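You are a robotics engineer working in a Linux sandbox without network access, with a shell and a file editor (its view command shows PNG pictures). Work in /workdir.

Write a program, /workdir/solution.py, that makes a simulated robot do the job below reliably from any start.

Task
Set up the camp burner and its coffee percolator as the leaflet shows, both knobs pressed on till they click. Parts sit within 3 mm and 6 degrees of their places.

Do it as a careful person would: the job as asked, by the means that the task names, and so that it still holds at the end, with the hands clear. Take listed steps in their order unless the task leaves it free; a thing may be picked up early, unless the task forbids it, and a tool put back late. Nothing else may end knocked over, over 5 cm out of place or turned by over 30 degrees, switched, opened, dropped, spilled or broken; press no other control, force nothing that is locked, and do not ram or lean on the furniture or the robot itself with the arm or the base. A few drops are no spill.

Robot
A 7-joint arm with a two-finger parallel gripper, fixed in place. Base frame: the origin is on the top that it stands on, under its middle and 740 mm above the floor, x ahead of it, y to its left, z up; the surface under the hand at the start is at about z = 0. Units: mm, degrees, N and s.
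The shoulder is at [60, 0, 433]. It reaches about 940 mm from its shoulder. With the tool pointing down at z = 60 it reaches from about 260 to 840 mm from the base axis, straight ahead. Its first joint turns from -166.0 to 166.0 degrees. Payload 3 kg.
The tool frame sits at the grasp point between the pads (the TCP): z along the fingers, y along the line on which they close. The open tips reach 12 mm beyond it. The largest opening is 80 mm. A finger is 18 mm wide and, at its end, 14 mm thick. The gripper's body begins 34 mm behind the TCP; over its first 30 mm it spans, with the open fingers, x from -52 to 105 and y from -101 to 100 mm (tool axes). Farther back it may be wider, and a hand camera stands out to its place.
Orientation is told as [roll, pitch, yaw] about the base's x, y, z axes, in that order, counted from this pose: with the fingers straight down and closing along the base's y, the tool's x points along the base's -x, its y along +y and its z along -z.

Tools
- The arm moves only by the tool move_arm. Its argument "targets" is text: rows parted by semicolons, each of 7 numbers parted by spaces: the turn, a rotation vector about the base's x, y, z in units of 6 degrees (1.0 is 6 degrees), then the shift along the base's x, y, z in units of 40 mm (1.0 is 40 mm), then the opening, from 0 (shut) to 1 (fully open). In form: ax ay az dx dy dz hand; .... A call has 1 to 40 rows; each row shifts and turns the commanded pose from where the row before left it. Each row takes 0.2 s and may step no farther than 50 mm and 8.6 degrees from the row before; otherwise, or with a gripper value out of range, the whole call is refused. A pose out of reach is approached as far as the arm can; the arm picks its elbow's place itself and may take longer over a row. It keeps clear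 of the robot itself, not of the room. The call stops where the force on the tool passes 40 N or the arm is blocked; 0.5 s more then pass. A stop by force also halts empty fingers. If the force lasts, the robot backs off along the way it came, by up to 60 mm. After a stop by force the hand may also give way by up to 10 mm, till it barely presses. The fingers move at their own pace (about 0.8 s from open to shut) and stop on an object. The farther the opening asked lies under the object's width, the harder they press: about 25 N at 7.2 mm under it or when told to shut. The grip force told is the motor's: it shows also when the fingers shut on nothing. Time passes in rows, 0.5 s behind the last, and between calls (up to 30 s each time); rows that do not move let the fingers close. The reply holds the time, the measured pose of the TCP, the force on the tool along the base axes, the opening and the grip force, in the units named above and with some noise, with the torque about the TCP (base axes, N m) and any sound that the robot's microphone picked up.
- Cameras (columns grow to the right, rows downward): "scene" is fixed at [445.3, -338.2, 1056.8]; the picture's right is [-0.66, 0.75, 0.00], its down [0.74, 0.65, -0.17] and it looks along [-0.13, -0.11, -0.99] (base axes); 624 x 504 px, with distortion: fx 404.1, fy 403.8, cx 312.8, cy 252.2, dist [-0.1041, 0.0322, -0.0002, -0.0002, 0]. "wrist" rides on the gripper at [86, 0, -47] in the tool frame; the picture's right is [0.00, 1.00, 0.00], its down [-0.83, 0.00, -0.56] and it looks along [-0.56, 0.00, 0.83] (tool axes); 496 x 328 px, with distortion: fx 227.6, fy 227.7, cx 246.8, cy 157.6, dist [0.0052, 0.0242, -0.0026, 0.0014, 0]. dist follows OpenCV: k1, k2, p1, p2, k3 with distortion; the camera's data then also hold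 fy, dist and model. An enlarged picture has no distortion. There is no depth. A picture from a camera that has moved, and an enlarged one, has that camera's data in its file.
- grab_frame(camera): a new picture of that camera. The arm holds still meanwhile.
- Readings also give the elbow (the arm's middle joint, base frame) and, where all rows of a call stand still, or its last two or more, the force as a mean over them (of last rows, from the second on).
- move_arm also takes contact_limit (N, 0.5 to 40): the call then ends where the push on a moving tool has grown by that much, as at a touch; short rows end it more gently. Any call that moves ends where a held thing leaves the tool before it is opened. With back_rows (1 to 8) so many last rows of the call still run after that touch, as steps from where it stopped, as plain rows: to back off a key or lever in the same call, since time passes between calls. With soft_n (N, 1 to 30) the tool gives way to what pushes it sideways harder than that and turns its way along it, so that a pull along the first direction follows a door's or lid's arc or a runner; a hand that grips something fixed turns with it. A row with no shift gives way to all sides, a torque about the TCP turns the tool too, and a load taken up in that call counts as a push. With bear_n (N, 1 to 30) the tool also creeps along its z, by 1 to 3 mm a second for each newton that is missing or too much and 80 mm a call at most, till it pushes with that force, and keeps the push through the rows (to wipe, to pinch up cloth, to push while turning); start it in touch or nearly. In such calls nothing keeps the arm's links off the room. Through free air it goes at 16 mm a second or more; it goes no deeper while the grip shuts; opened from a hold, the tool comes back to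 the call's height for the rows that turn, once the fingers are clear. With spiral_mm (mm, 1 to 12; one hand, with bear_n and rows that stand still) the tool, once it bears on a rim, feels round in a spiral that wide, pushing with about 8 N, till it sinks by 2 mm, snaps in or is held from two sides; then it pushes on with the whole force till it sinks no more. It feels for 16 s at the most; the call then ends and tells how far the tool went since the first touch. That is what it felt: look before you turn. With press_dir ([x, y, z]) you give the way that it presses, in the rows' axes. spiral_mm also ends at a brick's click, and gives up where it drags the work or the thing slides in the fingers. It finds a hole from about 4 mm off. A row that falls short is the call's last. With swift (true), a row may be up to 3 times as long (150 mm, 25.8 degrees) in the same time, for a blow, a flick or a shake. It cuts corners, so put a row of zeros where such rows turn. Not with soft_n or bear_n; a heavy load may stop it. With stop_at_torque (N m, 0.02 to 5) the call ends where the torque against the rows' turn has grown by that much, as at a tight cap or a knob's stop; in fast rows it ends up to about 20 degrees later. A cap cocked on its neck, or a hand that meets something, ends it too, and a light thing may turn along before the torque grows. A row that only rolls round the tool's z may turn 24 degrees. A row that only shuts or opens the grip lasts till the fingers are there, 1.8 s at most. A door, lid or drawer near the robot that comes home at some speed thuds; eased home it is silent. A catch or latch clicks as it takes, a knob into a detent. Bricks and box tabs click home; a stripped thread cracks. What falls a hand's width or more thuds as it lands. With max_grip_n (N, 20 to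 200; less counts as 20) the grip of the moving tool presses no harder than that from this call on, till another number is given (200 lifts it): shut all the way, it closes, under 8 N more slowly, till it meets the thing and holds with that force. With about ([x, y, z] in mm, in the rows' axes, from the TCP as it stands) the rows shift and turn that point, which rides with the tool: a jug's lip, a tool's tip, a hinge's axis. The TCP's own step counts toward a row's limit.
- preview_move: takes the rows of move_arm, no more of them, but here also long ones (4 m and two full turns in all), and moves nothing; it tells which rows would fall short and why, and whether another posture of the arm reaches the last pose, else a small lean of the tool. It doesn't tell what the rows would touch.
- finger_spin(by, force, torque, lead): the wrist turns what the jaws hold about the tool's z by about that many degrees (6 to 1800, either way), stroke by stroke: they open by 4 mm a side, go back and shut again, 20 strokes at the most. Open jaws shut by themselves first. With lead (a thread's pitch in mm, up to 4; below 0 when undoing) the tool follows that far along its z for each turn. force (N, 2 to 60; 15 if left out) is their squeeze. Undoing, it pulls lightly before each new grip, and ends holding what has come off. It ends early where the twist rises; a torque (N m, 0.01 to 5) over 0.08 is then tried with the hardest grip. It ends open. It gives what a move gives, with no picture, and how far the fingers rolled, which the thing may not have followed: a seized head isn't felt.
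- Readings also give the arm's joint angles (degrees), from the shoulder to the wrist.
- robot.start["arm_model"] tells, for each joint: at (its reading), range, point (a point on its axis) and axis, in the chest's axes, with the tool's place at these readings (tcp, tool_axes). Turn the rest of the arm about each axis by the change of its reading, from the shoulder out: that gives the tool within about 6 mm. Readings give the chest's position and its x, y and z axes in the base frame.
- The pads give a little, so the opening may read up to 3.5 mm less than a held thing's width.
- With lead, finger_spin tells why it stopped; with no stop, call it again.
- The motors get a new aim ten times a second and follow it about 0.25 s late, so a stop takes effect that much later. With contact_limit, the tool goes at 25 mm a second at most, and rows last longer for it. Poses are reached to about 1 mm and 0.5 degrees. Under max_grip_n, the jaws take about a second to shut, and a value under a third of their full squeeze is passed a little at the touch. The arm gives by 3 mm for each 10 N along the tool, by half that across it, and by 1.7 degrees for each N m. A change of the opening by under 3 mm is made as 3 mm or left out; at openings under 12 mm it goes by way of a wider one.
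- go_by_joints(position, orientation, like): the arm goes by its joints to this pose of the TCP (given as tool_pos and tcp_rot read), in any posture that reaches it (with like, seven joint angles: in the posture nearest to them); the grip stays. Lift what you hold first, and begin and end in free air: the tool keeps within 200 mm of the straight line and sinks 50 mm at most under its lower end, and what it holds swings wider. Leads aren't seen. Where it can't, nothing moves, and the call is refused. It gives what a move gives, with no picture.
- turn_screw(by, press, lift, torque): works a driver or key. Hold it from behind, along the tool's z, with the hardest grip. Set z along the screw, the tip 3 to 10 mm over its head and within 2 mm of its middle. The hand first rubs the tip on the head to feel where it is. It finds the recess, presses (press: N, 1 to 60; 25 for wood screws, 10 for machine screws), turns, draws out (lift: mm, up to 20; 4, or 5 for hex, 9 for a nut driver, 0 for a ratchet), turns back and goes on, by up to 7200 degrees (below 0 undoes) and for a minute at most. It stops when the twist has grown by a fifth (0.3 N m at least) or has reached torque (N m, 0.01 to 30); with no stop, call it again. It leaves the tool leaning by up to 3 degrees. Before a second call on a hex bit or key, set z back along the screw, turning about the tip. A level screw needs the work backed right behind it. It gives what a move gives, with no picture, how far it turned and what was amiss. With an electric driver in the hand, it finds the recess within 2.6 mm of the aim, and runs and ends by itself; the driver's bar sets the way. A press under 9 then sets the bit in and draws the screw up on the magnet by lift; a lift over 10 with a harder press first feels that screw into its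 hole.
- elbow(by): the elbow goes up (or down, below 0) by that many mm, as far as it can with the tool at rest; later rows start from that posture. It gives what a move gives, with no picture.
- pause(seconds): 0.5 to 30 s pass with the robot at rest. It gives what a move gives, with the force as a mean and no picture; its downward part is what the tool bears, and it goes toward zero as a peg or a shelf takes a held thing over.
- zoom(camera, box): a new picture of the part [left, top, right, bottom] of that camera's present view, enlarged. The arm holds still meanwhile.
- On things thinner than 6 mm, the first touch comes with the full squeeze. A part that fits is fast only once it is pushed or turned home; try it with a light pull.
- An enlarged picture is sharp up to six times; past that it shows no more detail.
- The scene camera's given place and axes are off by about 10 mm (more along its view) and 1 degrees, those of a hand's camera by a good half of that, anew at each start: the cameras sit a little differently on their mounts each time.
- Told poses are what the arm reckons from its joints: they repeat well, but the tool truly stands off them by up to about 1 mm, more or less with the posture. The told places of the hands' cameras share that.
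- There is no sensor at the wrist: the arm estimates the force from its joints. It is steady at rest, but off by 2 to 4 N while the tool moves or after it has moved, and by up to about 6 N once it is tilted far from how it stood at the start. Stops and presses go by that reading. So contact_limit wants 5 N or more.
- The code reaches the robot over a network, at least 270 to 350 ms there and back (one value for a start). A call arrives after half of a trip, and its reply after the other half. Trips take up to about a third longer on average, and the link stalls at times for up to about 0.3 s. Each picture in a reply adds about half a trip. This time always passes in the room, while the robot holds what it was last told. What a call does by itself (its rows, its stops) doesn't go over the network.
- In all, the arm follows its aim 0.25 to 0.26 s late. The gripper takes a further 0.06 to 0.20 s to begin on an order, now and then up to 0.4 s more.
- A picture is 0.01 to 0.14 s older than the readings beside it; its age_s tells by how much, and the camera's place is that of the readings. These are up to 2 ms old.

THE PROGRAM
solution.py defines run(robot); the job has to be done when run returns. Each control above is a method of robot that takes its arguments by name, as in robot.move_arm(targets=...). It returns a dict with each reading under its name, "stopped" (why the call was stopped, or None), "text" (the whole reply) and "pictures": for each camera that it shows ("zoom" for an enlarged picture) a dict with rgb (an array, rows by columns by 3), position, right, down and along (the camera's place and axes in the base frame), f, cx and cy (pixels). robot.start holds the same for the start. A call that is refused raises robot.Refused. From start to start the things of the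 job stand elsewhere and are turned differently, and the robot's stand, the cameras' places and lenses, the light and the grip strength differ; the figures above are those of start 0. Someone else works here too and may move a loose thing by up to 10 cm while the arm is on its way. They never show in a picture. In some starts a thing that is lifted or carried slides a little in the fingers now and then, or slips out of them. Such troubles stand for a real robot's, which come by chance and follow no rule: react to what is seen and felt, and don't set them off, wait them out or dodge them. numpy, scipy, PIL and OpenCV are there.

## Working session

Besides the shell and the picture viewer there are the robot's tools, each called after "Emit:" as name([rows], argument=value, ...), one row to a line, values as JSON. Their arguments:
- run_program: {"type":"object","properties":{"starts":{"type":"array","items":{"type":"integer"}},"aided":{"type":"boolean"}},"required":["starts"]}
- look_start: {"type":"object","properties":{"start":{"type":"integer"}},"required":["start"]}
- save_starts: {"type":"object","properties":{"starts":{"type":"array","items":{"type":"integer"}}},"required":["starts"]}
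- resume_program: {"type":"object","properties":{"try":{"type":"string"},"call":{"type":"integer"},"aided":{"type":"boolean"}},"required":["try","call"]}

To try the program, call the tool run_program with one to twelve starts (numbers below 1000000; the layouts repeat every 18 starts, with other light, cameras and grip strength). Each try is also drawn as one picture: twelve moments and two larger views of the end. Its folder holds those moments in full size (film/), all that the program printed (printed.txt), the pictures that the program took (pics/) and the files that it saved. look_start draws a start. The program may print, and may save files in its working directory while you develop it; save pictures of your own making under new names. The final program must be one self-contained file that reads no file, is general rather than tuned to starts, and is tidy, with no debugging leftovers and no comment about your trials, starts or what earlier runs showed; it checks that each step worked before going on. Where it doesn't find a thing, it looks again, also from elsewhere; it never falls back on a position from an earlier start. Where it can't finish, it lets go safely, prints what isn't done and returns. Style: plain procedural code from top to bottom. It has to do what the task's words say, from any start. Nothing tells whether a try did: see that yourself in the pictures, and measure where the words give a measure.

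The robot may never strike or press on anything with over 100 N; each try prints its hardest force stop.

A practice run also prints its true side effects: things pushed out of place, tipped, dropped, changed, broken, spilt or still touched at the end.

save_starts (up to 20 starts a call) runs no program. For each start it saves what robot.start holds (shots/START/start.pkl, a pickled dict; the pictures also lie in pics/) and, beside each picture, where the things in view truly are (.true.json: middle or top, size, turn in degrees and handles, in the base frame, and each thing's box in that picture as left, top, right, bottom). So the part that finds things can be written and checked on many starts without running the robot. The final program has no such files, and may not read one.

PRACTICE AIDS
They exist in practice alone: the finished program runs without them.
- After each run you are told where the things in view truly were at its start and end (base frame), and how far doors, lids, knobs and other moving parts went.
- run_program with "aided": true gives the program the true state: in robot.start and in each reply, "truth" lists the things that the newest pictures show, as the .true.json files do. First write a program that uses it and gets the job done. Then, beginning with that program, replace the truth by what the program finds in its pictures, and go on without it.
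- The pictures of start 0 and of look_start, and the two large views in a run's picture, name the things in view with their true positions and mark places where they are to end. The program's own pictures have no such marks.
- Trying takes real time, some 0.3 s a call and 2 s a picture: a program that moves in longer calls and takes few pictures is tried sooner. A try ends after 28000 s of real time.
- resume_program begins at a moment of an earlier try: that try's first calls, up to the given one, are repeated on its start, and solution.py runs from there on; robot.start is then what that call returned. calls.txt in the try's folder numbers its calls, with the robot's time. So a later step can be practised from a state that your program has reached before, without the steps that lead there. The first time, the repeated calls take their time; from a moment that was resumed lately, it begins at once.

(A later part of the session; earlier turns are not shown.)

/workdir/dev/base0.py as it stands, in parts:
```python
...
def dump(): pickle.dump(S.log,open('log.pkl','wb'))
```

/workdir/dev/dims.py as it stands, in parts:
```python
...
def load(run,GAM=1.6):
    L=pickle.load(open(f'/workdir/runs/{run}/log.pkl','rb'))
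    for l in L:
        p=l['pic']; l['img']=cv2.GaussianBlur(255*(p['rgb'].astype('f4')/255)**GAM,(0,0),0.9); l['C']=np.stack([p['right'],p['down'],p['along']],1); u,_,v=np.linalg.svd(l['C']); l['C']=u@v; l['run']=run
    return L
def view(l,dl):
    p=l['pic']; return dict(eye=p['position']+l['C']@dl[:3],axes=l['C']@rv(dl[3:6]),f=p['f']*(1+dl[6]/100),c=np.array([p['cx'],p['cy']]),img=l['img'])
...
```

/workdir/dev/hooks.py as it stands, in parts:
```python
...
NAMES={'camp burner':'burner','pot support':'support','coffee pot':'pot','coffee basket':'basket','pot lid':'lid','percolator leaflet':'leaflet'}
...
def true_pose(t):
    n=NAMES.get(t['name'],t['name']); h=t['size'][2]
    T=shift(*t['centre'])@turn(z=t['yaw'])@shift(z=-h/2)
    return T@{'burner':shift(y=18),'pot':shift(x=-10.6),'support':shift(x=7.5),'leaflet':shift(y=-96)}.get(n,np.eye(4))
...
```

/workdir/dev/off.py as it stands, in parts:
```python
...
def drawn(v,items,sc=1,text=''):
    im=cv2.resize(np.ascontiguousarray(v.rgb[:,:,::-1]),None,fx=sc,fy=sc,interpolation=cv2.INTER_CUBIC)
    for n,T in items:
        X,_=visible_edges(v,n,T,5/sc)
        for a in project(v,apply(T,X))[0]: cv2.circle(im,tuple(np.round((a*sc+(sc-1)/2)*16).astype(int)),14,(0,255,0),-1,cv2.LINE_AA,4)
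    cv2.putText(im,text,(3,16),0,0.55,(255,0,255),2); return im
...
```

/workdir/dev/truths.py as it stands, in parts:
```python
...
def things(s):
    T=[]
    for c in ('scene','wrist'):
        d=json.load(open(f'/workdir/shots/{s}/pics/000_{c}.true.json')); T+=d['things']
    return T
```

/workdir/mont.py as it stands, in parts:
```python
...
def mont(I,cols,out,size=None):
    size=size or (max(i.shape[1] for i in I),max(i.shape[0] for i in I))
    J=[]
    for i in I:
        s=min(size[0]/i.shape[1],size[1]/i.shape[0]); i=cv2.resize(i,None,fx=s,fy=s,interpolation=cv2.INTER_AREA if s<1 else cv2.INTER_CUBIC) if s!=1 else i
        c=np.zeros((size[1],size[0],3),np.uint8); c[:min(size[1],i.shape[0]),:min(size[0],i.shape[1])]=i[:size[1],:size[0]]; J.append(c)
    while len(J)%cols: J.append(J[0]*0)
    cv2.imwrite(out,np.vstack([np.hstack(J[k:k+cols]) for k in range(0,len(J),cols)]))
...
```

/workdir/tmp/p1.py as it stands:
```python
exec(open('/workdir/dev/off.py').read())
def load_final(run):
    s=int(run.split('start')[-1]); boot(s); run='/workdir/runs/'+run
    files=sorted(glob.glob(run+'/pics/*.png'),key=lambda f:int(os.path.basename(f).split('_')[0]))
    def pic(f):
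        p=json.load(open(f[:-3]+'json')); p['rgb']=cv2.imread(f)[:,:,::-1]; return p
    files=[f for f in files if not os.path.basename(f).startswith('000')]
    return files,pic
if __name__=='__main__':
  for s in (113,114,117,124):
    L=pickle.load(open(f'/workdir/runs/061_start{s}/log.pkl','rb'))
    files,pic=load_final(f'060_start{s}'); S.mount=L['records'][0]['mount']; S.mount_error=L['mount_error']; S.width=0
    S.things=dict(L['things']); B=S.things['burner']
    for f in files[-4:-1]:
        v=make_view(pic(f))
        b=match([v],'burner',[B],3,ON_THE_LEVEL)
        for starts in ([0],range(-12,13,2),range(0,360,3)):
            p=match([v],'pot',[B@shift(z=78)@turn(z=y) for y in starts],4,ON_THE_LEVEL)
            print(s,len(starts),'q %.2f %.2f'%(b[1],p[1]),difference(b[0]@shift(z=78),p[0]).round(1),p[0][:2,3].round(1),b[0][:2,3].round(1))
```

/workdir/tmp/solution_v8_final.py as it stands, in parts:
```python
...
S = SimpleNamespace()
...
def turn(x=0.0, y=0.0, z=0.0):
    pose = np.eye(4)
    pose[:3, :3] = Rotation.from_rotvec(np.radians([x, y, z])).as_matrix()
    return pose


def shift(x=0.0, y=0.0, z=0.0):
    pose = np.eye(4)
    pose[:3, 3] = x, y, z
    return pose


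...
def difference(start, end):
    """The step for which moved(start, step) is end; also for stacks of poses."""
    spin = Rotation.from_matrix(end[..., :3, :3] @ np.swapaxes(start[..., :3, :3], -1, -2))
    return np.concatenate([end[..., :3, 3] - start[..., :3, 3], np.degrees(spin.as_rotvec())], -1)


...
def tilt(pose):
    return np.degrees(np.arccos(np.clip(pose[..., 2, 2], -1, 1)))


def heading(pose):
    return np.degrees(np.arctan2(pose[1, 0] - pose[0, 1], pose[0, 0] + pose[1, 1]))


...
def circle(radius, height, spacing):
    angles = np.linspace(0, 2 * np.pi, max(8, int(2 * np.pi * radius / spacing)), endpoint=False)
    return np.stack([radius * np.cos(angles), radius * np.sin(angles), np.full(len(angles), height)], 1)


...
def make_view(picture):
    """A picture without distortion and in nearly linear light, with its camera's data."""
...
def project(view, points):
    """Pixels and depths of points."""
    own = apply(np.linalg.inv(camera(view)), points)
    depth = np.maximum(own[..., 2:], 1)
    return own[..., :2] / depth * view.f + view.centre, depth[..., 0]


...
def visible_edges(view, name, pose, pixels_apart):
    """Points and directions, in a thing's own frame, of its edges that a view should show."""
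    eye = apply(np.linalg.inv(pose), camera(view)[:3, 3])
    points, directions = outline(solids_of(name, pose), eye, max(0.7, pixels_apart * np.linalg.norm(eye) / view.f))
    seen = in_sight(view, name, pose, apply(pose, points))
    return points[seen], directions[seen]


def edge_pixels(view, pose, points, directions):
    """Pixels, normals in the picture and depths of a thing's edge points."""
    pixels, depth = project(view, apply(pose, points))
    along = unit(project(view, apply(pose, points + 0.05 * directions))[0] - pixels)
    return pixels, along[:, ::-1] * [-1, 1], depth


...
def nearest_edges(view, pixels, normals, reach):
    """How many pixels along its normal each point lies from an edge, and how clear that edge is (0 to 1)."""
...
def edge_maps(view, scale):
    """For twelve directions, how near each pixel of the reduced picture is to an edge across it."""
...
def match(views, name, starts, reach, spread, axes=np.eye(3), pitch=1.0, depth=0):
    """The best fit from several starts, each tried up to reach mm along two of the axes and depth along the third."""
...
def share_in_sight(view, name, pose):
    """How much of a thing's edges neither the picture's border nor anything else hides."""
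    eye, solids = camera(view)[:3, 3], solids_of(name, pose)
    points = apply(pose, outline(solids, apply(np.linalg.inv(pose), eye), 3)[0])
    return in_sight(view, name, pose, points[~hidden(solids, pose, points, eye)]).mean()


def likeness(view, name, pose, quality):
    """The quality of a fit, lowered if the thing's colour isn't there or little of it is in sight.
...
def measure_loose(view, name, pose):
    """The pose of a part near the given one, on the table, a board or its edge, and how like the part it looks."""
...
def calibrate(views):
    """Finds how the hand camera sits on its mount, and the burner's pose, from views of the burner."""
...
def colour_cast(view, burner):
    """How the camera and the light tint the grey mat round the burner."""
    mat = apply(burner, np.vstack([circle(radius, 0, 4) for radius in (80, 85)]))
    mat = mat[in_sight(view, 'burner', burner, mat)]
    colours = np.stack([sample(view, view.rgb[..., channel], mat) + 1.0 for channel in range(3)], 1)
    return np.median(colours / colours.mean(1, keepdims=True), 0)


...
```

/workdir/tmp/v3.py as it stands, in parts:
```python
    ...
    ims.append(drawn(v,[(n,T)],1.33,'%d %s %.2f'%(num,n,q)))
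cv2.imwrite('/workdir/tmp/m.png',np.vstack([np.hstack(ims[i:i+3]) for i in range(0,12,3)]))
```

```bash
cd /workdir && cat src/c_arm.py; nproc; free -g
```

```text
# ---------------------------------------------------------------- the arm's reach and room

# Boxes round the hand in the tool's axes: x from, x to, half width, z from, z to.
HAND = [(-21, 21, 101, -110, -34), (-52, -20, 15, -84, -45), (20, 113, 14, -110, -60), (80, 105, 14, -60, -48),
        (-35, 35, 88, -152, -110), (-46, 46, 46, -260, -110)]
# Boxes round a finger: half its breadth, its thickness from the pad outward, z from, z to.
FINGER = [(9, 14.5, -5.5, 12), (10, 18.5, -10, -5.5), (10, 20.5, -14, -10), (10.5, 22.5, -18, -14),
          (10.5, 24.5, -34, -18)]
BOARD = 8.0
ROOMY = 30.0


def read_arm(start):
    model, chest = start['arm_model'], np.array(start['chest position'])
    S.rest, S.limits = np.radians(model['at']), np.radians(model['range'])
    S.pivots, S.axes = np.array(model['point']) + chest, unit(np.array(model['axis']))
    S.rest_tool = shift(*(model['tcp'] + chest))
    S.rest_tool[:3, :3] = Rotation.from_matrix(np.array(model['tool_axes']).T).as_matrix()
    S.base = S.pivots[0] * [1, 1, 0]
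    S.things, S.table = {'stand': shift(*S.base), 'robot': shift(*S.base)}, None


def forward(joints):
    """Tool poses, joint places and joint axes for rows of joint angles."""
    reached = np.tile(np.eye(4), (len(joints), 1, 1))
    link = reached.copy()
    places, axes = [], []
    for angles, pivot, axis in zip((joints - S.rest).T, S.pivots, S.axes):
        places.append(reached[:, :3, :3] @ pivot + reached[:, :3, 3])
        axes.append(reached[:, :3, :3] @ axis)
        link[:, :3, :3] = Rotation.from_rotvec(np.outer(angles, axis)).as_matrix()
        link[:, :3, 3] = pivot - link[:, :3, :3] @ pivot
        reached = reached @ link
    return reached @ S.rest_tool, np.stack(places, 1), np.stack(axes, 1)


def solve(tools, joints=None):
    """Joint angles for tool poses, elbow up or near the given ones, and by how many mm they miss."""
    low, high = S.limits[:, 0] + 0.05, S.limits[:, 1] - 0.05
    low[3] = 0.66
    if joints is None:
        joints = np.tile([0, 0.5, 0, 2.1, 0, 0.55, 0], (len(tools), 1))
        joints[:, 0] = np.arctan2(tools[:, 1, 3] - S.base[1], tools[:, 0, 3] - S.base[0])
        middle = S.limits[6].mean()
        spin = joints[:, 0] - np.arctan2(-tools[:, 0, 1], tools[:, 1, 1])
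        joints[:, 6] = (spin - middle + np.pi) % (2 * np.pi) - np.pi + middle
    joints = np.clip(np.broadcast_to(joints, (len(tools), 7)), low, high)
    ease = np.array([1, 1, 0.5, 1, 0.6, 1, 1])
    for _ in range(30):
        reached, places, axes = forward(joints)
        error = difference(reached, tools) * np.repeat([1 / 300, np.pi / 180], 3)
        effect = np.concatenate([np.cross(axes, reached[:, None, :3, 3] - places) / 300, axes], 2) * ease[:, None]
        effort = np.linalg.solve(effect.transpose(0, 2, 1) @ effect + 1e-3 * np.eye(6), error[:, :, None])
        step = (effect @ effort)[:, :, 0] * ease
        joints = np.clip(joints + step / np.maximum(1, np.abs(step).max(1, keepdims=True) / 0.3), low, high)
    return joints, 300 * np.linalg.norm(error, axis=1)


def strain(joints):
    """A cost for postures near the joints' limits or with a swung elbow."""
    spare = np.degrees(np.minimum(joints - S.limits[:, 0], S.limits[:, 1] - joints))
    spare[:, 3] = np.minimum(spare[:, 3], np.degrees(joints[:, 3]) - 36)
    return (np.clip(1 - spare / [15, 15, 15, 12, 15, 12, 25], 0, 1) ** 2).sum(1) * 3 + joints[:, 2] ** 2


def points_on(names):
    return np.vstack([skin_of(name, S.things[name]) for name in names])


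def obstacles(without=()):
    """Points on everything that is known to stand in the room."""
    return points_on(name for name in S.things if name not in without)


def hand_room(tools, width, points):
    """The gap between the hand at each pose and the points."""
    boxes = [(x0, x1, -half, half, z0, z1) for x0, x1, half, z0, z1 in HAND]
    boxes += [(-half, half, width / 2, width / 2 + thick, z0, z1) for half, thick, z0, z1 in FINGER]
    room = np.full(len(tools), ROOMY)
    points = points.astype(np.float32)
    for index, tool in enumerate(tools.astype(np.float32)):
        x, y, z = tool[:3, :3].T @ (points - tool[:3, 3]).T
        near = (x > -52 - ROOMY) & (x < 113 + ROOMY) & (np.abs(y) < 101 + ROOMY) & (z < 12 + ROOMY) & (z > -290)
        if near.any():
            own = np.stack([x[near], np.abs(y[near]), z[near]])
            limits = np.array(boxes, np.float32).reshape(-1, 3, 2, 1)
            outside = np.maximum(np.maximum(limits[:, :, 0] - own, own - limits[:, :, 1]), 0)
            room[index] = min(ROOMY, np.sqrt((outside ** 2).sum(1).min()))
    return room


def hand_corners(tools):
    corners = np.vstack([lattice((x0, x1), (-half, half), (z0, z1)) for x0, x1, half, z0, z1 in HAND])
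    return corners @ tools[:, :3, :3].transpose(0, 2, 1) + tools[:, None, :3, 3]


def wall_room(points):
    """The gap between points and the walls that may stand behind and beside the table, once its lie is known."""
    if S.table is None:
        return np.full(points.shape[:-1], np.inf)
    own = apply(np.linalg.inv(S.table), points)
    return np.minimum(650 - np.abs(own[..., 0]), 410 - own[..., 1])


def floor_room(tools, wood=None):
    """The gap between the hand's body and the boards, which lie anywhere unless points of their wood are given."""
    corners = hand_corners(tools)
    over_wood = wood is None or cKDTree(wood[:, :2]).query(corners[..., :2])[0] < 25
    return (corners[..., 2] - BOARD * over_wood).min(1)


def tip_height(tools, width):
    tips = lattice((-9, 9), np.array([-1, 1]) * (width / 2 + 14.5), [12])
    return (tools[:, 2, :3] @ tips.T).min(1) + tools[:, 2, 3]


def arm_room(joints):
    """The gap between the forearm and the boards or the things that stand high."""
    points = obstacles(['robot', S.held])
    points = points[points[:, 2] > 95]
    _, places, axes = forward(joints)
    elbow, wrist, across = places[:, 3], places[:, 5], axes[:, 5]
    back = axes[:, 4] * np.sign((axes[:, 4] * (elbow - wrist)).sum(1, keepdims=True))
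    balls = [wrist + length * back for length in range(0, 381, 38)] + [elbow]
    balls += [wrist + length * back + side * across for length in (0, 45, 90, 135) for side in (-72, -36, 36, 72)]
    balls = np.stack(balls, 1)
    return np.minimum(cKDTree(points).query(balls)[0], balls[..., 2] - BOARD).min(1) - 60


def load_room(tools, points):
    """The gap between the held part and the points or the boards."""
    skin = SKINS[kind(S.held)]
    tree, size = cKDTree(skin), np.linalg.norm(skin, axis=1).max() + ROOMY
    room = []
    for pose in tools @ S.grip:
        near = apply(np.linalg.inv(pose), points[np.linalg.norm(points - pose[:3, 3], axis=1) < size])
        gap = max(tree.query(near, distance_upper_bound=ROOMY)[0].min(initial=ROOMY) - 3, 0)
        room.append(min(gap, apply(pose, skin)[:, 2].min() - BOARD))
    return np.array(room)


def free_room(tools, joints):
    """The least gap round the arm, the hand and what it holds, in free air."""
    points = obstacles([S.held])
    gaps = [hand_room(tools, S.width, points), floor_room(tools), arm_room(joints), tools[:, 2, 3] - 15 - BOARD,
            wall_room(hand_corners(tools)).min(1)]
    return np.min(gaps + ([load_room(tools, points)] if S.held else []), 0)


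# ---------------------------------------------------------------- moving

def take_readings(reply):
    S.tool = shift(*reply['tool_pos'])
    S.tool[:3, :3] = Rotation.from_euler('xyz', reply['tcp_rot'], degrees=True).as_matrix() @ DOWN[:3, :3]
    S.joints, S.width = np.radians(reply['joint angles']), reply['gripper_width']
    S.force = np.array(reply['ft_force'])  #dev
    S.clicked = S.clicked or 'snap' in reply['text'] or 'click' in reply['text']
    if reply['stopped'] or np.abs(difference(S.tool, S.aim)).max() > 10:
        S.aim = S.tool
    return not reply['stopped']


def as_rows(poses):
    steps = difference(np.array([S.aim, *poses[:-1]]), np.array(poses))
    return ';'.join(' '.join(f'{value:.5f}' for value in (*step[3:] / 6, *step[:3] / 40, S.opening / 80))
                    for step in steps)


def follow(poses, **options):
    """Runs one row to each pose; False if the arm was stopped or fell short."""
    for first in range(0, len(poses), 40):
        part = poses[first:first + 40]
        rows = as_rows(part)
        S.aim = part[-1]
        if not take_readings(S.robot.move_arm(targets=rows, **options)) or S.aim is S.tool:
            return False
    return True


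def line(start, end, pace):
    step = difference(start, end)
    count = int(max(np.linalg.norm(step[:3]), np.linalg.norm(step[3:]) * 4) / pace) + 1
    return [moved(start, step * (index + 1) / count) for index in range(count)]


def glide(goal, pace=8.0):
    """A short straight move, and a moment for the arm to come to rest."""
    return follow(line(S.aim, goal, pace) + [goal] * 2)


def feel(goal, limit=6.0, pace=3.0):
    """A slow straight move that ends at a touch; False if it touched."""
    return follow(line(S.aim, goal, pace), contact_limit=limit)


def rise(height):
    return glide(shift(z=height) @ S.aim, 6)


def set_opening(width):
    S.opening = float(np.clip(width, 0, 80))
    return follow([S.aim])


def way_out(tool, joints):
    """The tool pose, at the given one or a little to a side, from which the way up is the most roomy."""
    scores, aside = [], np.vstack([np.zeros(3), circle(25, 0, 18), circle(50, 0, 30)])
    stages = (0, 0), (0.3, 0), (0.6, 0), (1, 0), (1, 30), (1, 60), (1, 100), (1, 140)
    for step in aside:
        way = np.array([shift(*step * share + [0, 0, height]) @ tool for share, height in stages])
        reached, miss = solve(way, joints)
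        room = np.minimum(free_room(way, reached), 20)
        scores.append(room.mean() + 3 * room[1:].min() - np.linalg.norm(step) / 20 - miss[3])
    return shift(*aside[np.argmax(scores)]) @ tool


def routes(goal):
    """Joint paths to a tool pose: the direct one, then over ever higher points, at last with steps to the side."""
    ends = np.array([S.tool, goal])
    start, ((end,), (miss,)) = S.joints, solve(goal[None])
    if miss > 0.5:
        return
    yield [start, end]
    for aside in (False, True):
        feet = np.array([way_out(S.tool, start), way_out(goal, end)]) if aside else ends
        outward = feet[:, :3, 3] * [1, 1, 0] - S.base
        for level in np.arange(ends[:, 2, 3].min() + 25, ends[:, 2, 3].max() + 300, 30):
            for pull in (0, 0.35, 0.8):
                tops = feet.copy()
                tops[:, 2, 3] = np.maximum(tops[:, 2, 3], level)
                tops[:, :3, 3] += pull * (unit(outward) * 470 - outward)
                up, down = (solve(np.array([foot, *line(foot, top, 50)]), joints)[0]
                            for foot, top, joints in zip(feet, tops, (start, end)))
                yield [start, *up, *down[::-1], end]


def plan_route(goal):
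    """The lowest route that keeps its distance from everything, as poses one row apart; else None."""
    best, best_lack = None, 12.0
    for corners in routes(goal):
        joints = np.vstack([np.linspace(a, b, int(np.abs(b - a).max() / 0.02) + 2)
                            for a, b in zip(corners, corners[1:])])
        tools = forward(joints)[0]
        steps = difference(tools[:-1], tools[1:])
        lengths = np.maximum(np.linalg.norm(steps[:, :3], axis=1), 3 * np.linalg.norm(steps[:, 3:], axis=1))
        gone = np.cumsum([0, *lengths])
        marks = np.linspace(0, gone[-1], int(gone[-1] / 10) + 2)
        joints = np.stack([np.interp(marks, gone, column) for column in joints.T], 1)
        tools = forward(joints)[0]
        room = free_room(tools, joints)
        wanted = np.minimum(10 if S.tight else 20, np.minimum(room[0] + 0.15 * marks, room[-1] + 0.15 * marks[::-1]))
        lack = np.max(np.where(wanted - room > np.maximum(0.5 * wanted, 2.5), 99, wanted - room))
        if lack < best_lack - 1:
            best, best_lack = (tools, room), lack
        if lack < 1:
            break
    if best is None:
        return None
    tools, room = best
    offsets = np.linspace(difference(tools[0], S.aim), difference(tools[-1], goal), len(tools))
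    tools = [moved(tool, offset) for tool, offset in zip(tools, offsets)]
    poses, index = [], 0
    while index < len(tools) - 1:
        in_the_open = 1 < index < len(tools) - 4 and room[index:index + 4].min() > 18
        index += 2 if in_the_open else 1
        poses.append(tools[index])
    return poses + [goal] * 2


def arm_clear(goal):
    """Whether the arm stays clear at a tool pose in the posture that it has picked, planned or not."""
    room = arm_room(solve(goal[None], S.joints)[0])[0]
    note('  arm room %.0f' % room) if room < 6 else 0  #dev
    return room > -2


def travel(goal):
    """Takes the hand through free air to a tool pose; False if it didn't get there."""
    for _ in range(2):
        poses = plan_route(goal)
        note('travel', goal[:3, 3].round(), poses and len(poses))  #dev
        if poses is None or not (follow(poses[:-7]) and arm_clear(goal) and follow(poses[-7:])):
            return False
        miss = difference(S.tool, goal)
        if np.abs(miss).max() < 2:
            return True
        S.aim = S.tool
    return False
2
               total        used        free      shared  buff/cache   available
Mem:               3           0           3           0           0           3
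Swap:              0           0           0
```

```bash
cd /workdir && cat > tmp/p2.py <<'EOF'
exec(open('/workdir/tmp/p1.py').read().split("if __name__")[0])
from multiprocessing import Pool
def truth_of(s):
    T={}
    for c in ('scene','wrist'):
        d=json.load(open(f'/workdir/shots/{s%18}/pics/000_{c}.true.json'))
        for t in (d if isinstance(d,list) else d.get('things',d)):
            if t.get('size'): T[NAMES.get(t['name'],t['name'])]=t
    return T
def one(s):
    files,pic=load_final(f'060_start{s}'); T=truth_of(s)
    f0=f'/workdir/runs/060_start{s}/pics/000_wrist.png'
    S.things['burner']=true_pose(T['burner'])
    Z=[f for f in files if 'zoom' in f][:5]; views=[make_view(pic(f)) for f in Z]
    ok=calibrate(views); S.cast=colour_cast(views[0],S.things['burner'])
    out=[]; B=S.things['burner']
    for f in files:
        if 'zoom' not in f: continue
        v=make_view(pic(f))
        for tag,P in (('start',true_pose(T['pot']) if 'pot' in T else None),('seat',B@shift(z=78))):
            if P is None or share_in_sight(v,'pot',P)<0.3: continue
            pose,q,_=match([v],'pot',[P@turn(z=y) for y in range(-8,9,2)],4,[2,2,1,1,1,2])
            l=likeness(v,'pot',pose,q)
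            if q>0.5 and l>0.3: out.append((f,tag,pose,q,share_in_sight(v,'pot',pose)))
    return s,dict(ok=ok,mount_error=S.mount_error,cast=S.cast,burner=B,items=out)
if __name__=='__main__':
    D=dict(Pool(2).map(one,range(113,125))); pickle.dump(D,open('/workdir/tmp/pots.pkl','wb'))
    for s,d in D.items():
        print(s,d['ok'],' '.join('%s:%s'%(os.path.basename(f)[:3],'S' if tag=='start' else '(%.1f,%.1f,%.0f|%.2f)'%(*difference(d['burner'],p)[[0,1,5]],q)) for f,tag,p,q,sh in d['items']))
EOF
time python3 tmp/p2.py 2>&1 | grep -v -i warn
```

```text
113 True 029:S 037:S 153:S 158:S 283:(-0.8,-1.2,-5|0.66) 300:(-1.5,-1.1,-5|0.72) 301:(-0.7,-0.8,-5|0.74) 309:(-1.1,-0.5,-6|0.66) 326:(-1.3,-0.5,-6|0.69) 327:(-1.7,-0.3,-6|0.75) 334:(-1.3,-0.6,-6|0.68) 352:(-0.9,-1.6,-6|0.63) 359:(-0.8,-2.4,-6|0.59) 377:(-0.5,-0.7,-6|0.56) 421:(-0.7,-1.4,-6|0.53) 424:(-0.9,-2.2,-6|0.58) 427:(-0.5,-1.2,-5|0.56)
114 True 029:S 228:S 233:S 250:(-0.6,1.8,-3|0.67) 267:(-1.0,1.8,-3|0.58) 268:(-1.3,1.2,-3|0.67) 293:(0.1,1.7,7|0.50) 294:(-1.6,2.5,-3|0.71) 301:(-1.5,2.2,-3|0.59) 328:(-1.1,2.0,-3|0.66) 396:(-1.4,2.0,-4|0.55)
115 True 028:S 233:S 238:S 255:(0.1,0.1,-0|0.71) 272:(0.4,1.4,0|0.72) 273:(-0.4,0.5,0|0.69) 281:(-0.4,-0.9,-0|0.60) 298:(0.1,-0.3,-0|0.72) 299:(0.0,-0.3,-0|0.79) 306:(-0.1,-0.5,-0|0.71) 324:(-0.7,0.3,0|0.57) 332:(0.2,0.8,0|0.56) 350:(0.1,-0.4,0|0.55) 406:(1.0,-0.6,1|0.52) 413:(0.5,0.3,-2|0.54)
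116 True 028:S 262:S 267:S 271:S 276:S 293:(1.4,0.5,-0|0.66) 310:(0.9,-0.4,-1|0.65) 311:(1.1,-0.4,-0|0.70) 318:(1.6,-0.4,-0|0.65) 335:(0.5,1.0,-1|0.64) 344:(0.8,0.7,-0|0.74) 386:(0.8,0.9,-4|0.67) 394:(1.1,1.0,4|0.68) 411:(1.2,0.2,-0|0.59) 453:(1.5,-1.1,-2|0.51) 456:(2.2,-1.1,-2|0.54) 459:(1.5,-0.2,-2|0.51)
117 True 029:S 229:S 234:S 251:(0.4,2.4,-0|0.68) 268:(1.3,2.1,-1|0.68) 269:(0.9,2.3,-0|0.70) 277:(0.1,2.5,-0|0.67) 320:(0.1,2.4,-0|0.66) 321:(0.4,3.2,-0|0.79) 328:(0.6,2.9,-0|0.71) 346:(-0.1,1.9,-0|0.54) 354:(1.0,2.6,-6|0.61) 372:(0.5,1.8,-0|0.53) 419:(0.8,1.7,-1|0.55) 422:(0.7,1.2,-1|0.53) 426:(0.6,2.3,-2|0.54)
118 True 028:S 232:S 237:S 254:(-0.8,0.3,-0|0.71) 271:(-0.9,0.3,-0|0.71) 272:(-1.0,0.8,-0|0.75) 280:(-1.4,0.6,-0|0.62) 298:(-0.1,-0.1,-0|0.66) 299:(-0.4,-0.1,-0|0.87) 307:(-0.4,-0.2,-0|0.74) 325:(-1.6,0.3,-0|0.67) 332:(-1.0,0.4,-0|0.67) 350:(-0.1,-0.0,-0|0.58) 394:(-0.6,-1.3,0|0.53) 397:(-0.4,-2.0,-0|0.52) 401:(0.2,-0.6,-2|0.52)
119 True 029:S 228:S 233:S 250:(0.3,0.3,0|0.71) 267:(0.6,-0.5,-1|0.63) 268:(0.4,0.3,0|0.74) 276:(0.2,1.6,0|0.67) 293:(-0.2,1.0,0|0.64) 302:(-0.3,0.7,6|0.76) 320:(0.0,0.8,-0|0.66) 327:(0.1,0.6,4|0.64) 345:(0.1,0.3,-0|0.56) 389:(-0.7,-0.9,-0|0.55) 392:(0.0,-1.7,-0|0.56) 396:(-0.2,0.6,-4|0.50)
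120 True 029:S 231:S 236:S 253:(-1.4,1.4,-0|0.66) 270:(-0.4,1.3,-0|0.70) 271:(-0.9,1.5,-0|0.75) 279:(-1.2,-0.9,-0|0.61) 299:(-2.1,1.2,-0|0.65) 301:(-1.9,1.3,-0|0.75) 308:(-1.8,1.3,-0|0.67) 352:(-0.9,0.2,-0|0.57) 360:(-1.4,1.1,-0|0.59) 377:(-1.0,0.8,0|0.54) 421:(-0.7,1.4,-0|0.58) 428:(-1.1,0.5,-2|0.52)
121 True 029:S 033:S 260:S 265:S 282:(0.1,0.1,1|0.67) 299:(-0.4,0.5,1|0.81) 300:(-0.2,0.3,1|0.79) 308:(-0.5,0.6,0|0.69) 326:(-0.9,0.1,0|0.71) 333:(-0.3,0.0,0|0.53) 359:(-0.1,0.2,1|0.68) 377:(0.4,0.6,1|0.57) 423:(0.3,-1.6,1|0.60) 426:(2.3,-0.0,1|0.54) 429:(0.2,0.5,-2|0.55)
122 True 035:S 267:S 272:S 289:(-2.4,1.1,-0|0.64) 306:(-1.8,1.9,0|0.70) 307:(-1.4,1.2,0|0.75) 315:(-0.4,1.1,-0|0.66) 332:(-1.6,1.0,3|0.55) 333:(-2.6,0.6,-0|0.72) 340:(-2.4,0.6,0|0.64) 358:(-2.4,1.0,0|0.61) 365:(-0.9,0.8,0|0.64) 383:(-1.0,1.5,0|0.57) 451:(-1.9,1.1,-0|0.56)
123 True 028:S 235:S 239:S 257:(-0.6,0.6,-0|0.71) 274:(-0.1,2.2,0|0.74) 275:(-1.3,1.0,-0|0.68) 282:(-1.2,0.2,-0|0.62) 300:(-1.1,1.3,0|0.66) 301:(-0.8,1.2,-6|0.93) 308:(-0.3,1.4,0|0.77) 326:(-0.8,0.4,-0|0.62) 334:(-0.6,1.5,0|0.60) 353:(0.6,1.1,0|0.55) 400:(2.1,0.3,-1|0.51) 403:(1.8,-1.0,-1|0.53) 406:(0.8,0.4,-3|0.53)
124 True 028:S 223:S 228:S 296:(-0.3,0.9,3|0.58) 313:(-0.1,1.5,0|0.74) 314:(-0.1,1.7,0|0.68) 321:(-0.1,1.9,4|0.71) 338:(0.3,1.8,-0|0.59) 347:(0.5,1.5,8|0.74) 365:(0.4,1.9,-6|0.67) 372:(-0.9,0.1,2|0.58)
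real	2m38.112s
user	4m52.451s
sys	0m7.590s
```

```bash
cd /workdir && cat > tmp/p3.py <<'EOF'
exec(open('/workdir/tmp/p2.py').read().split("if __name__")[0])
D=pickle.load(open('/workdir/tmp/pots.pkl','rb'))
def cases(s):
    """yields label, view, true pose"""
    if s>0:
        d=D[s]; files,pic=load_final(f'060_start{s}'); S.mount_error=d['mount_error']; S.cast=d['cast']; S.things['burner']=d['burner']; S.width=20
        for f,tag,p,q,sh in d['items']:
            if tag=='start': yield '%d/%s'%(s,os.path.basename(f)[:3]),make_view(pic(f)),shift(*p[:3,3])@turn(z=truth_of(s)['pot']['yaw']) if tilt(p)<2 else p
    else:
        L=pickle.load(open(f'/workdir/runs/061_start{-s}/log.pkl','rb')); cast=pickle.loads(L['states'][100])['cast']
        ns=[int(l.split()[3][1:]) for l in open(f'/workdir/runs/061_start{-s}/log.txt') if 'look pot' in l or 'seen pot' in l]
        files,pic=load_final(f'061_start{-s}'); S.mount_error=L['mount_error']; S.cast=cast
        for n in ns:
            r=L['records'][n-1]; S.width=r['width']; S.things=dict(r['things']); v=make_view(pic(files[n-1]))
            t=[t for t in r['truth'] if t['name']=='coffee pot'][0]; P=true_pose(t)
            if t['tilt']>2: P=max((match([v],'pot',[shift(*t['centre'])@turn(*a)@shift(*-np.array(t['centre']))@P],2,[1,1,1,1,1,1]) for a in circle(t['tilt'],0,1.5)),key=lambda r:r[1])[0]
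            yield 'd%d/%d'%(-s,n),v,P
ALL=list(range(113,125))+[-124,-113,-114,-117]
def test(s):
    out=[]
    for label,v,P in cases(s):
        t=_time.time(); pose,sc=measure_loose(v,'pot',P@turn(z=OFF)); d=difference(P,pose)
        out.append('%s %.2f xy%.1f t%.0f y%.1f (%.0fs)'%(label,sc,np.linalg.norm(d[:3]),np.degrees(np.arccos(min(1,P[:3,2]@pose[:3,2]))),(heading(pose)-heading(P)+180)%360-180,_time.time()-t))
    return ' | '.join(out)
if __name__=='__main__':
    OFF=float(sys.argv[1])
    for l in Pool(2).imap(test,ALL): print(l)
EOF
time python3 tmp/p3.py 0 2>&1 | grep -v -i warn
```

```text
Traceback (most recent call last):
  File "/workdir/tmp/p3.py", line 1, in <module>
    exec(open('/workdir/tmp/p2.py').read().split("if __name__")[0])
    ~~~~^^^^^^^^^^^^^^^^^^^^^^^^^^^^^^^^^^^^^^^^^^^^^^^^^^^^^^^^^^^
  File "<string>", line 1
    exec(open('/workdir/tmp/p1.py').read().split("
                                                 ^
SyntaxError: unterminated string literal (detected at line 1)
real	0m0.071s
user	0m0.056s
sys	0m0.006s
```

```bash
cd /workdir && sed -i 's/split("if __name__")\[0\]/split("\\nif __name__")[0]/' tmp/p2.py tmp/p3.py && time python3 tmp/p3.py 0 2>&1 | grep -v -i warn
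```

```text
113/029 0.88 xy0.1 t0 y0.2 (2s) | 113/037 0.25 xy0.0 t0 y92.2 (1s) | 113/153 0.93 xy0.1 t0 y0.1 (2s) | 113/158 0.67 xy2.1 t1 y-0.5 (2s)
114/029 0.91 xy0.1 t0 y-0.5 (1s) | 114/228 0.91 xy0.6 t0 y-0.4 (1s) | 114/233 0.68 xy0.6 t1 y-0.2 (1s)
115/028 0.86 xy0.1 t0 y-0.1 (2s) | 115/233 0.95 xy0.3 t0 y-0.1 (2s) | 115/238 0.71 xy0.2 t0 y-0.2 (2s)
116/028 0.85 xy0.1 t0 y-0.4 (2s) | 116/262 0.92 xy0.1 t0 y-0.5 (2s) | 116/267 0.54 xy1.0 t1 y125.5 (2s) | 116/271 0.62 xy0.9 t1 y-0.4 (2s) | 116/276 0.67 xy0.0 t0 y-0.5 (2s)
117/029 0.88 xy0.1 t0 y0.0 (2s) | 117/229 0.95 xy0.1 t0 y-0.1 (2s) | 117/234 0.64 xy0.3 t0 y0.3 (2s)
118/028 0.95 xy0.2 t1 y-0.3 (2s) | 118/232 0.95 xy0.5 t0 y-0.0 (2s) | 118/237 0.71 xy0.1 t0 y-0.3 (2s)
119/029 0.89 xy0.2 t0 y-0.0 (2s) | 119/228 0.94 xy0.2 t0 y-0.0 (2s) | 119/233 0.67 xy0.1 t0 y-0.3 (2s)
120/029 0.90 xy0.1 t0 y0.5 (2s) | 120/231 0.91 xy0.4 t0 y0.5 (2s) | 120/236 0.69 xy0.1 t0 y0.4 (1s)
121/029 0.89 xy0.1 t0 y-0.2 (2s) | 121/033 0.88 xy0.1 t0 y-0.1 (1s) | 121/260 0.94 xy0.4 t0 y-0.2 (2s) | 121/265 0.70 xy0.1 t0 y-0.1 (2s)
122/035 0.89 xy0.0 t0 y0.1 (2s) | 122/267 0.91 xy0.3 t1 y0.1 (2s) | 122/272 0.70 xy0.1 t0 y0.1 (1s)
123/028 0.87 xy0.1 t0 y-0.5 (2s) | 123/235 0.95 xy0.1 t0 y-0.4 (2s) | 123/239 0.74 xy0.0 t1 y-0.6 (2s)
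124/028 0.81 xy0.1 t0 y-0.2 (3s) | 124/223 0.89 xy0.2 t1 y-0.3 (2s) | 124/228 0.60 xy0.3 t0 y-0.6 (2s)
d124/9 0.82 xy1.2 t0 y-0.2 (2s) | d124/69 0.88 xy2.2 t1 y-0.3 (2s) | d124/70 0.61 xy1.8 t1 y-0.6 (2s) | d124/79 0.91 xy1.6 t1 y0.6 (2s) | d124/80 0.62 xy1.1 t1 y0.2 (2s) | d124/82 0.71 xy0.9 t0 y166.1 (2s) | d124/98 0.75 xy0.6 t0 y166.1 (2s) | d124/99 0.57 xy1.0 t1 y0.0 (2s) | d124/100 0.57 xy1.4 t0 y-0.3 (2s)
d113/9 0.88 xy0.4 t0 y0.2 (2s) | d113/44 0.93 xy1.4 t0 y0.2 (2s) | d113/45 0.67 xy1.9 t1 y-0.4 (2s) | d113/47 0.88 xy0.7 t0 y0.0 (2s) | d113/67 0.95 xy5.5 t3 y0.5 (1s) | d113/68 0.68 xy0.1 t0 y0.0 (1s)
d114/9 0.90 xy0.9 t0 y-0.5 (2s) | d114/63 0.91 xy1.7 t1 y-0.4 (2s) | d114/64 0.68 xy0.6 t1 y-0.3 (2s)
d117/9 0.88 xy1.2 t0 y0.0 (2s) | d117/63 0.95 xy1.0 t0 y0.0 (2s) | d117/64 0.64 xy0.8 t0 y0.4 (2s)
real	1m0.462s
user	1m56.867s
sys	0m0.747s
```

```bash
cd /workdir && cat > tmp/p4.py <<'EOF'
exec(open('/workdir/tmp/p3.py').read().split("\nif __name__")[0])
def handle_evidence(view, pose):
    points, directions = visible_edges(view, 'pot', pose, 4)
    outer = np.hypot(*points[:, :2].T) > 48
    if not outer.any():
        return 0.0
    pixels, normals, depth = edge_pixels(view, pose, points[outer], directions[outer])
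    reach = SIG * view.f / depth.mean()
    offsets, clear = nearest_edges(view, pixels, normals, 2 * reach)
    return (clear * np.exp(-0.5 * (offsets / reach) ** 2) - C).sum()
def ev2(view,pose):
    depth = project(view, pose[:3, 3])[1]
    scale = max(1, int(0.8 * 2 * view.f / depth + 0.5))
    points, directions = visible_edges(view, 'pot', pose, 4)
    outer = np.hypot(*points[:, :2].T) > 48
    if not outer.any(): return np.zeros(3)
    maps = edge_maps(view, scale)
    pixels,normals,_ = edge_pixels(view, pose, points[outer], directions[outer])
    layers = np.round(np.arctan2(normals[:, 1], normals[:, 0]) * 12 / np.pi).astype(int) % 12
    pixels = (pixels + 0.5) / scale + 1
    column, row = (np.clip(pixels[..., i], 0, maps.shape[2 - i] - 1).astype(np.int32) for i in (0, 1))
    m=maps[layers,row,column]
    return np.array([(m-c).sum() for c in (0.1,0.15,0.2)])
SIG,C=1.0,0.4
def test(s):
    out=[]
    for label,v,P in cases(s):
        t=_time.time(); Y=np.arange(1,361,2)
        E=np.array([[handle_evidence(v,P@turn(z=y)),*ev2(v,P@turn(z=y))] for y in Y])
        good=np.abs((Y+180)%360-180)<10
        out.append('%s '%label+' '.join('%d:%.0f/%.0f'%((Y[e.argmax()]+180)%360-180,e[good].max(),e[~good].max()) for e in E.T)+' (%.0fs)'%(_time.time()-t))
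    return '\n'.join(out)
if __name__=='__main__':
    for l in Pool(2).imap(test,ALL): print(l)
EOF
time python3 tmp/p4.py 2>&1 | grep -v -i warn
```

```text
113/029 1:31/1 1:52/13 1:47/8 1:43/2 (6s)
113/037 -1:7/4 167:11/12 1:10/6 1:9/4 (4s)
113/153 1:24/0 1:48/6 1:44/4 1:40/2 (4s)
113/158 1:30/6 1:31/9 1:27/5 1:23/2 (3s)
114/029 -1:25/-4 -1:44/4 -1:40/0 -1:36/-3 (4s)
114/228 -1:19/-1 -1:41/6 -1:37/3 -1:33/-1 (3s)
114/233 -1:7/2 -1:10/9 -1:8/5 -1:7/1 (3s)
115/028 1:11/-2 -1:32/9 -1:29/6 -1:25/3 (4s)
115/233 -1:15/7 -1:27/13 -1:25/9 -1:22/6 (4s)
115/238 -1:39/4 -1:56/10 -1:51/6 -1:46/1 (5s)
116/028 -1:29/0 -1:49/18 -1:44/15 -1:40/12 (5s)
116/262 -1:27/-1 -1:43/10 -1:39/7 -1:35/5 (3s)
116/267 -1:26/7 -1:26/14 -1:22/11 -1:19/8 (3s)
116/271 -1:41/0 -1:47/5 -1:43/2 -1:39/-1 (5s)
116/276 -1:43/3 -1:49/15 -1:44/11 -1:39/6 (4s)
117/029 1:20/-6 1:40/5 1:36/1 1:32/-2 (4s)
117/229 -1:15/-3 -1:38/6 -1:35/2 -1:32/-0 (3s)
117/234 -1:31/10 -1:50/12 -1:46/9 -1:41/7 (3s)
118/028 -1:27/1 -1:39/7 -1:36/5 -1:32/4 (3s)
118/232 1:10/0 1:28/4 1:25/3 1:23/1 (3s)
118/237 -1:33/3 -1:39/9 -1:36/5 -1:33/3 (4s)
119/029 -1:16/-3 1:35/5 1:32/3 1:28/1 (4s)
119/228 -1:10/-2 1:37/4 1:34/1 1:30/-2 (3s)
119/233 -1:35/5 -1:37/9 -1:34/6 -1:30/3 (3s)
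120/029 1:37/-6 1:45/6 1:41/3 1:36/-1 (4s)
120/231 1:34/-1 1:47/3 1:43/-0 1:40/-1 (3s)
120/236 1:9/5 -83:10/11 1:9/8 1:8/4 (3s)
121/029 -1:21/-6 -1:42/8 -1:38/3 -1:33/-1 (4s)
121/033 -1:5/1 -129:6/7 -1:5/3 -1:5/2 (3s)
121/260 -1:13/-2 1:34/2 1:30/0 1:27/-1 (3s)
121/265 1:25/3 -1:40/12 -1:36/7 -1:31/2 (3s)
122/035 1:26/-7 -1:41/3 -1:37/-1 -1:32/-5 (3s)
122/267 1:21/3 1:50/8 1:46/2 1:42/-1 (3s)
122/272 1:10/6 1:11/8 1:10/5 1:9/3 (3s)
123/028 -1:34/-10 -1:48/6 -1:44/2 -1:39/-2 (5s)
123/235 -1:15/5 -1:30/16 -1:27/12 -1:25/9 (4s)
123/239 -1:32/3 -1:44/9 -1:41/5 -1:37/4 (3s)
124/028 -1:17/-6 -1:35/5 -1:31/-1 -1:26/-6 (4s)
124/223 -1:21/-0 -1:28/5 -1:25/4 -1:21/2 (3s)
124/228 -1:21/0 -1:20/5 -1:17/2 -1:14/0 (3s)
d124/9 1:15/-4 -1:31/4 -1:27/-2 -1:22/-7 (4s)
d124/69 -1:14/-2 1:25/6 1:21/4 1:17/2 (3s)
d124/70 -1:10/1 -1:18/5 -1:15/1 -1:12/0 (3s)
d124/79 1:32/5 1:34/7 1:30/4 1:27/3 (3s)
d124/80 1:5/2 -47:7/8 1:6/5 1:5/1 (3s)
d124/82 1:25/1 1:26/14 1:23/10 1:19/7 (3s)
d124/98 1:27/6 1:26/13 1:22/10 1:19/7 (3s)
d124/99 1:35/2 1:25/10 1:21/6 1:16/2 (3s)
d124/100 1:37/3 1:34/9 1:30/6 1:27/2 (3s)
d113/9 1:34/3 1:54/24 1:49/21 1:44/17 (3s)
d113/44 1:26/-0 1:65/7 1:59/5 1:54/2 (3s)
d113/45 1:27/5 1:32/8 1:28/5 1:24/2 (3s)
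d113/47 -1:12/7 -113:30/32 -113:26/27 -1:23/22 (3s)
d113/67 -1:9/2 -1:33/15 -1:30/13 -1:26/10 (2s)
d113/68 1:26/2 1:41/9 1:36/5 1:32/3 (3s)
d114/9 -1:29/-9 -1:42/4 -1:38/0 -1:34/-4 (2s)
d114/63 -1:33/-1 -1:53/7 -1:48/3 -1:44/-1 (2s)
d114/64 -1:7/1 -1:10/7 -1:9/3 -1:8/1 (2s)
d117/9 -1:20/-8 -1:37/6 -1:34/2 -1:30/-1 (3s)
d117/63 1:10/-3 -1:39/7 -1:36/4 -1:32/-0 (3s)
d117/64 -1:27/11 -1:48/11 -1:43/9 -1:39/7 (3s)
real	1m49.218s
user	3m29.226s
sys	0m0.324s
```

```bash
cd /workdir && cat > tmp/p5.py <<'EOF'
exec(open('/workdir/tmp/p4.py').read().split("\nif __name__")[0])
def test(s):
    d=D[s]; files,pic=load_final(f'060_start{s}'); S.mount_error=d['mount_error']; S.cast=d['cast']; S.things['burner']=B=d['burner']; S.width=3
    f=[f for f,tag,p,q,sh in d['items'] if tag=='seat'][0]; i=files.index(f); v=make_view(pic(files[i-2]))
    P=B@shift(z=118)
    pose,q,_=match([v],'pot',[P],4,[2,2,1,1,1,2],depth=3)
    Y=np.arange(-20,21,1); E=np.array([handle_evidence(v,pose@turn(z=y)) for y in Y])
    p2,q2,_=match([v],'pot',[pose@turn(z=Y[E.argmax()])],1,[1,1,1,1,1,2])
    return '%d %s q %.2f %s -> ev %.0f (at0 %.0f) q %.2f %s'%(s,files[i-2][-12:],q,difference(P,pose).round(1),E.max(),E[20],q2,difference(P,p2).round(1)),drawn(v,[('pot',p2)],1,str(s))
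if __name__=='__main__':
    R=Pool(2).map(test,range(113,125))
    for l,_ in R: print(l)
    mont([i for _,i in R],4,'/workdir/tmp/m.png')
EOF
time python3 tmp/p5.py 2>&1 | grep -v -i warn
```

```text
113 275_zoom.png q 0.47 [-0.  -1.7  0.6 -0.3 -0.5 -0.5] -> ev 28 (at0 -5) q 0.63 [ 0.2 -0.1  1.2 -0.1 -0.6 -5.2]
114 241_zoom.png q 0.71 [ 1.4 -1.3  1.2 -0.2 -0.3  0.3] -> ev 6 (at0 -1) q 0.72 [ 1.4 -1.3  1.2 -0.2 -0.4 -4.7]
115 246_zoom.png q 0.73 [-0.8 -1.2  1.4 -0.  -0.1 -0. ] -> ev 23 (at0 23) q 0.73 [-0.8 -1.2  1.4 -0.  -0.1 -0.1]
116 284_zoom.png q 0.65 [ 1.3 -0.3  1.2  0.3  0.2 -0.1] -> ev 15 (at0 15) q 0.66 [ 1.3 -0.3  1.2  0.3  0.4 -0.5]
117 242_zoom.png q 0.70 [-0.6 -0.1  1.2 -0.2 -0.1 -0.1] -> ev 15 (at0 15) q 0.70 [-0.6 -0.1  1.2 -0.2 -0.1 -0. ]
118 245_zoom.png q 0.71 [ 0.2  3.1 -0.6  0.1 -0.2  0.2] -> ev 35 (at0 35) q 0.72 [ 0.3  3.2 -0.6  0.2 -0.3  0.2]
119 241_zoom.png q 0.71 [ 0.  -0.  -1.2 -0.1  0.2  0.5] -> ev 34 (at0 34) q 0.71 [-0.  -0.  -1.2 -0.1  0.3  0.5]
120 244_zoom.png q 0.79 [-1.3  1.8  0.3  0.4  0.   0.2] -> ev 7 (at0 7) q 0.79 [-1.4  1.9  0.2  0.5  0.   0.2]
121 273_zoom.png q 0.72 [-0.3  0.3 -0.6  0.  -0.2  0.6] -> ev 24 (at0 24) q 0.72 [-0.3  0.4 -0.6  0.  -0.2  0.6]
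122 280_zoom.png q 0.68 [-2.5  1.2  1.4 -0.2  0.2 -0.3] -> ev 4 (at0 2) q 0.72 [-2.5  1.1  1.4 -0.2  0.2 -1.8]
123 248_zoom.png q 0.69 [-0.9  1.  -0.8  0.   0.3  0. ] -> ev 34 (at0 34) q 0.69 [-0.9  1.  -0.8  0.   0.4  0. ]
124 287_zoom.png q 0.59 [-1.8 -1.1  2.7 -0.1  0.6 -0.4] -> ev 2 (at0 2) q 0.60 [-1.9 -1.1  2.4 -0.2  0.6 -2.2]
real	0m3.905s
user	0m6.458s
sys	0m0.195s
```

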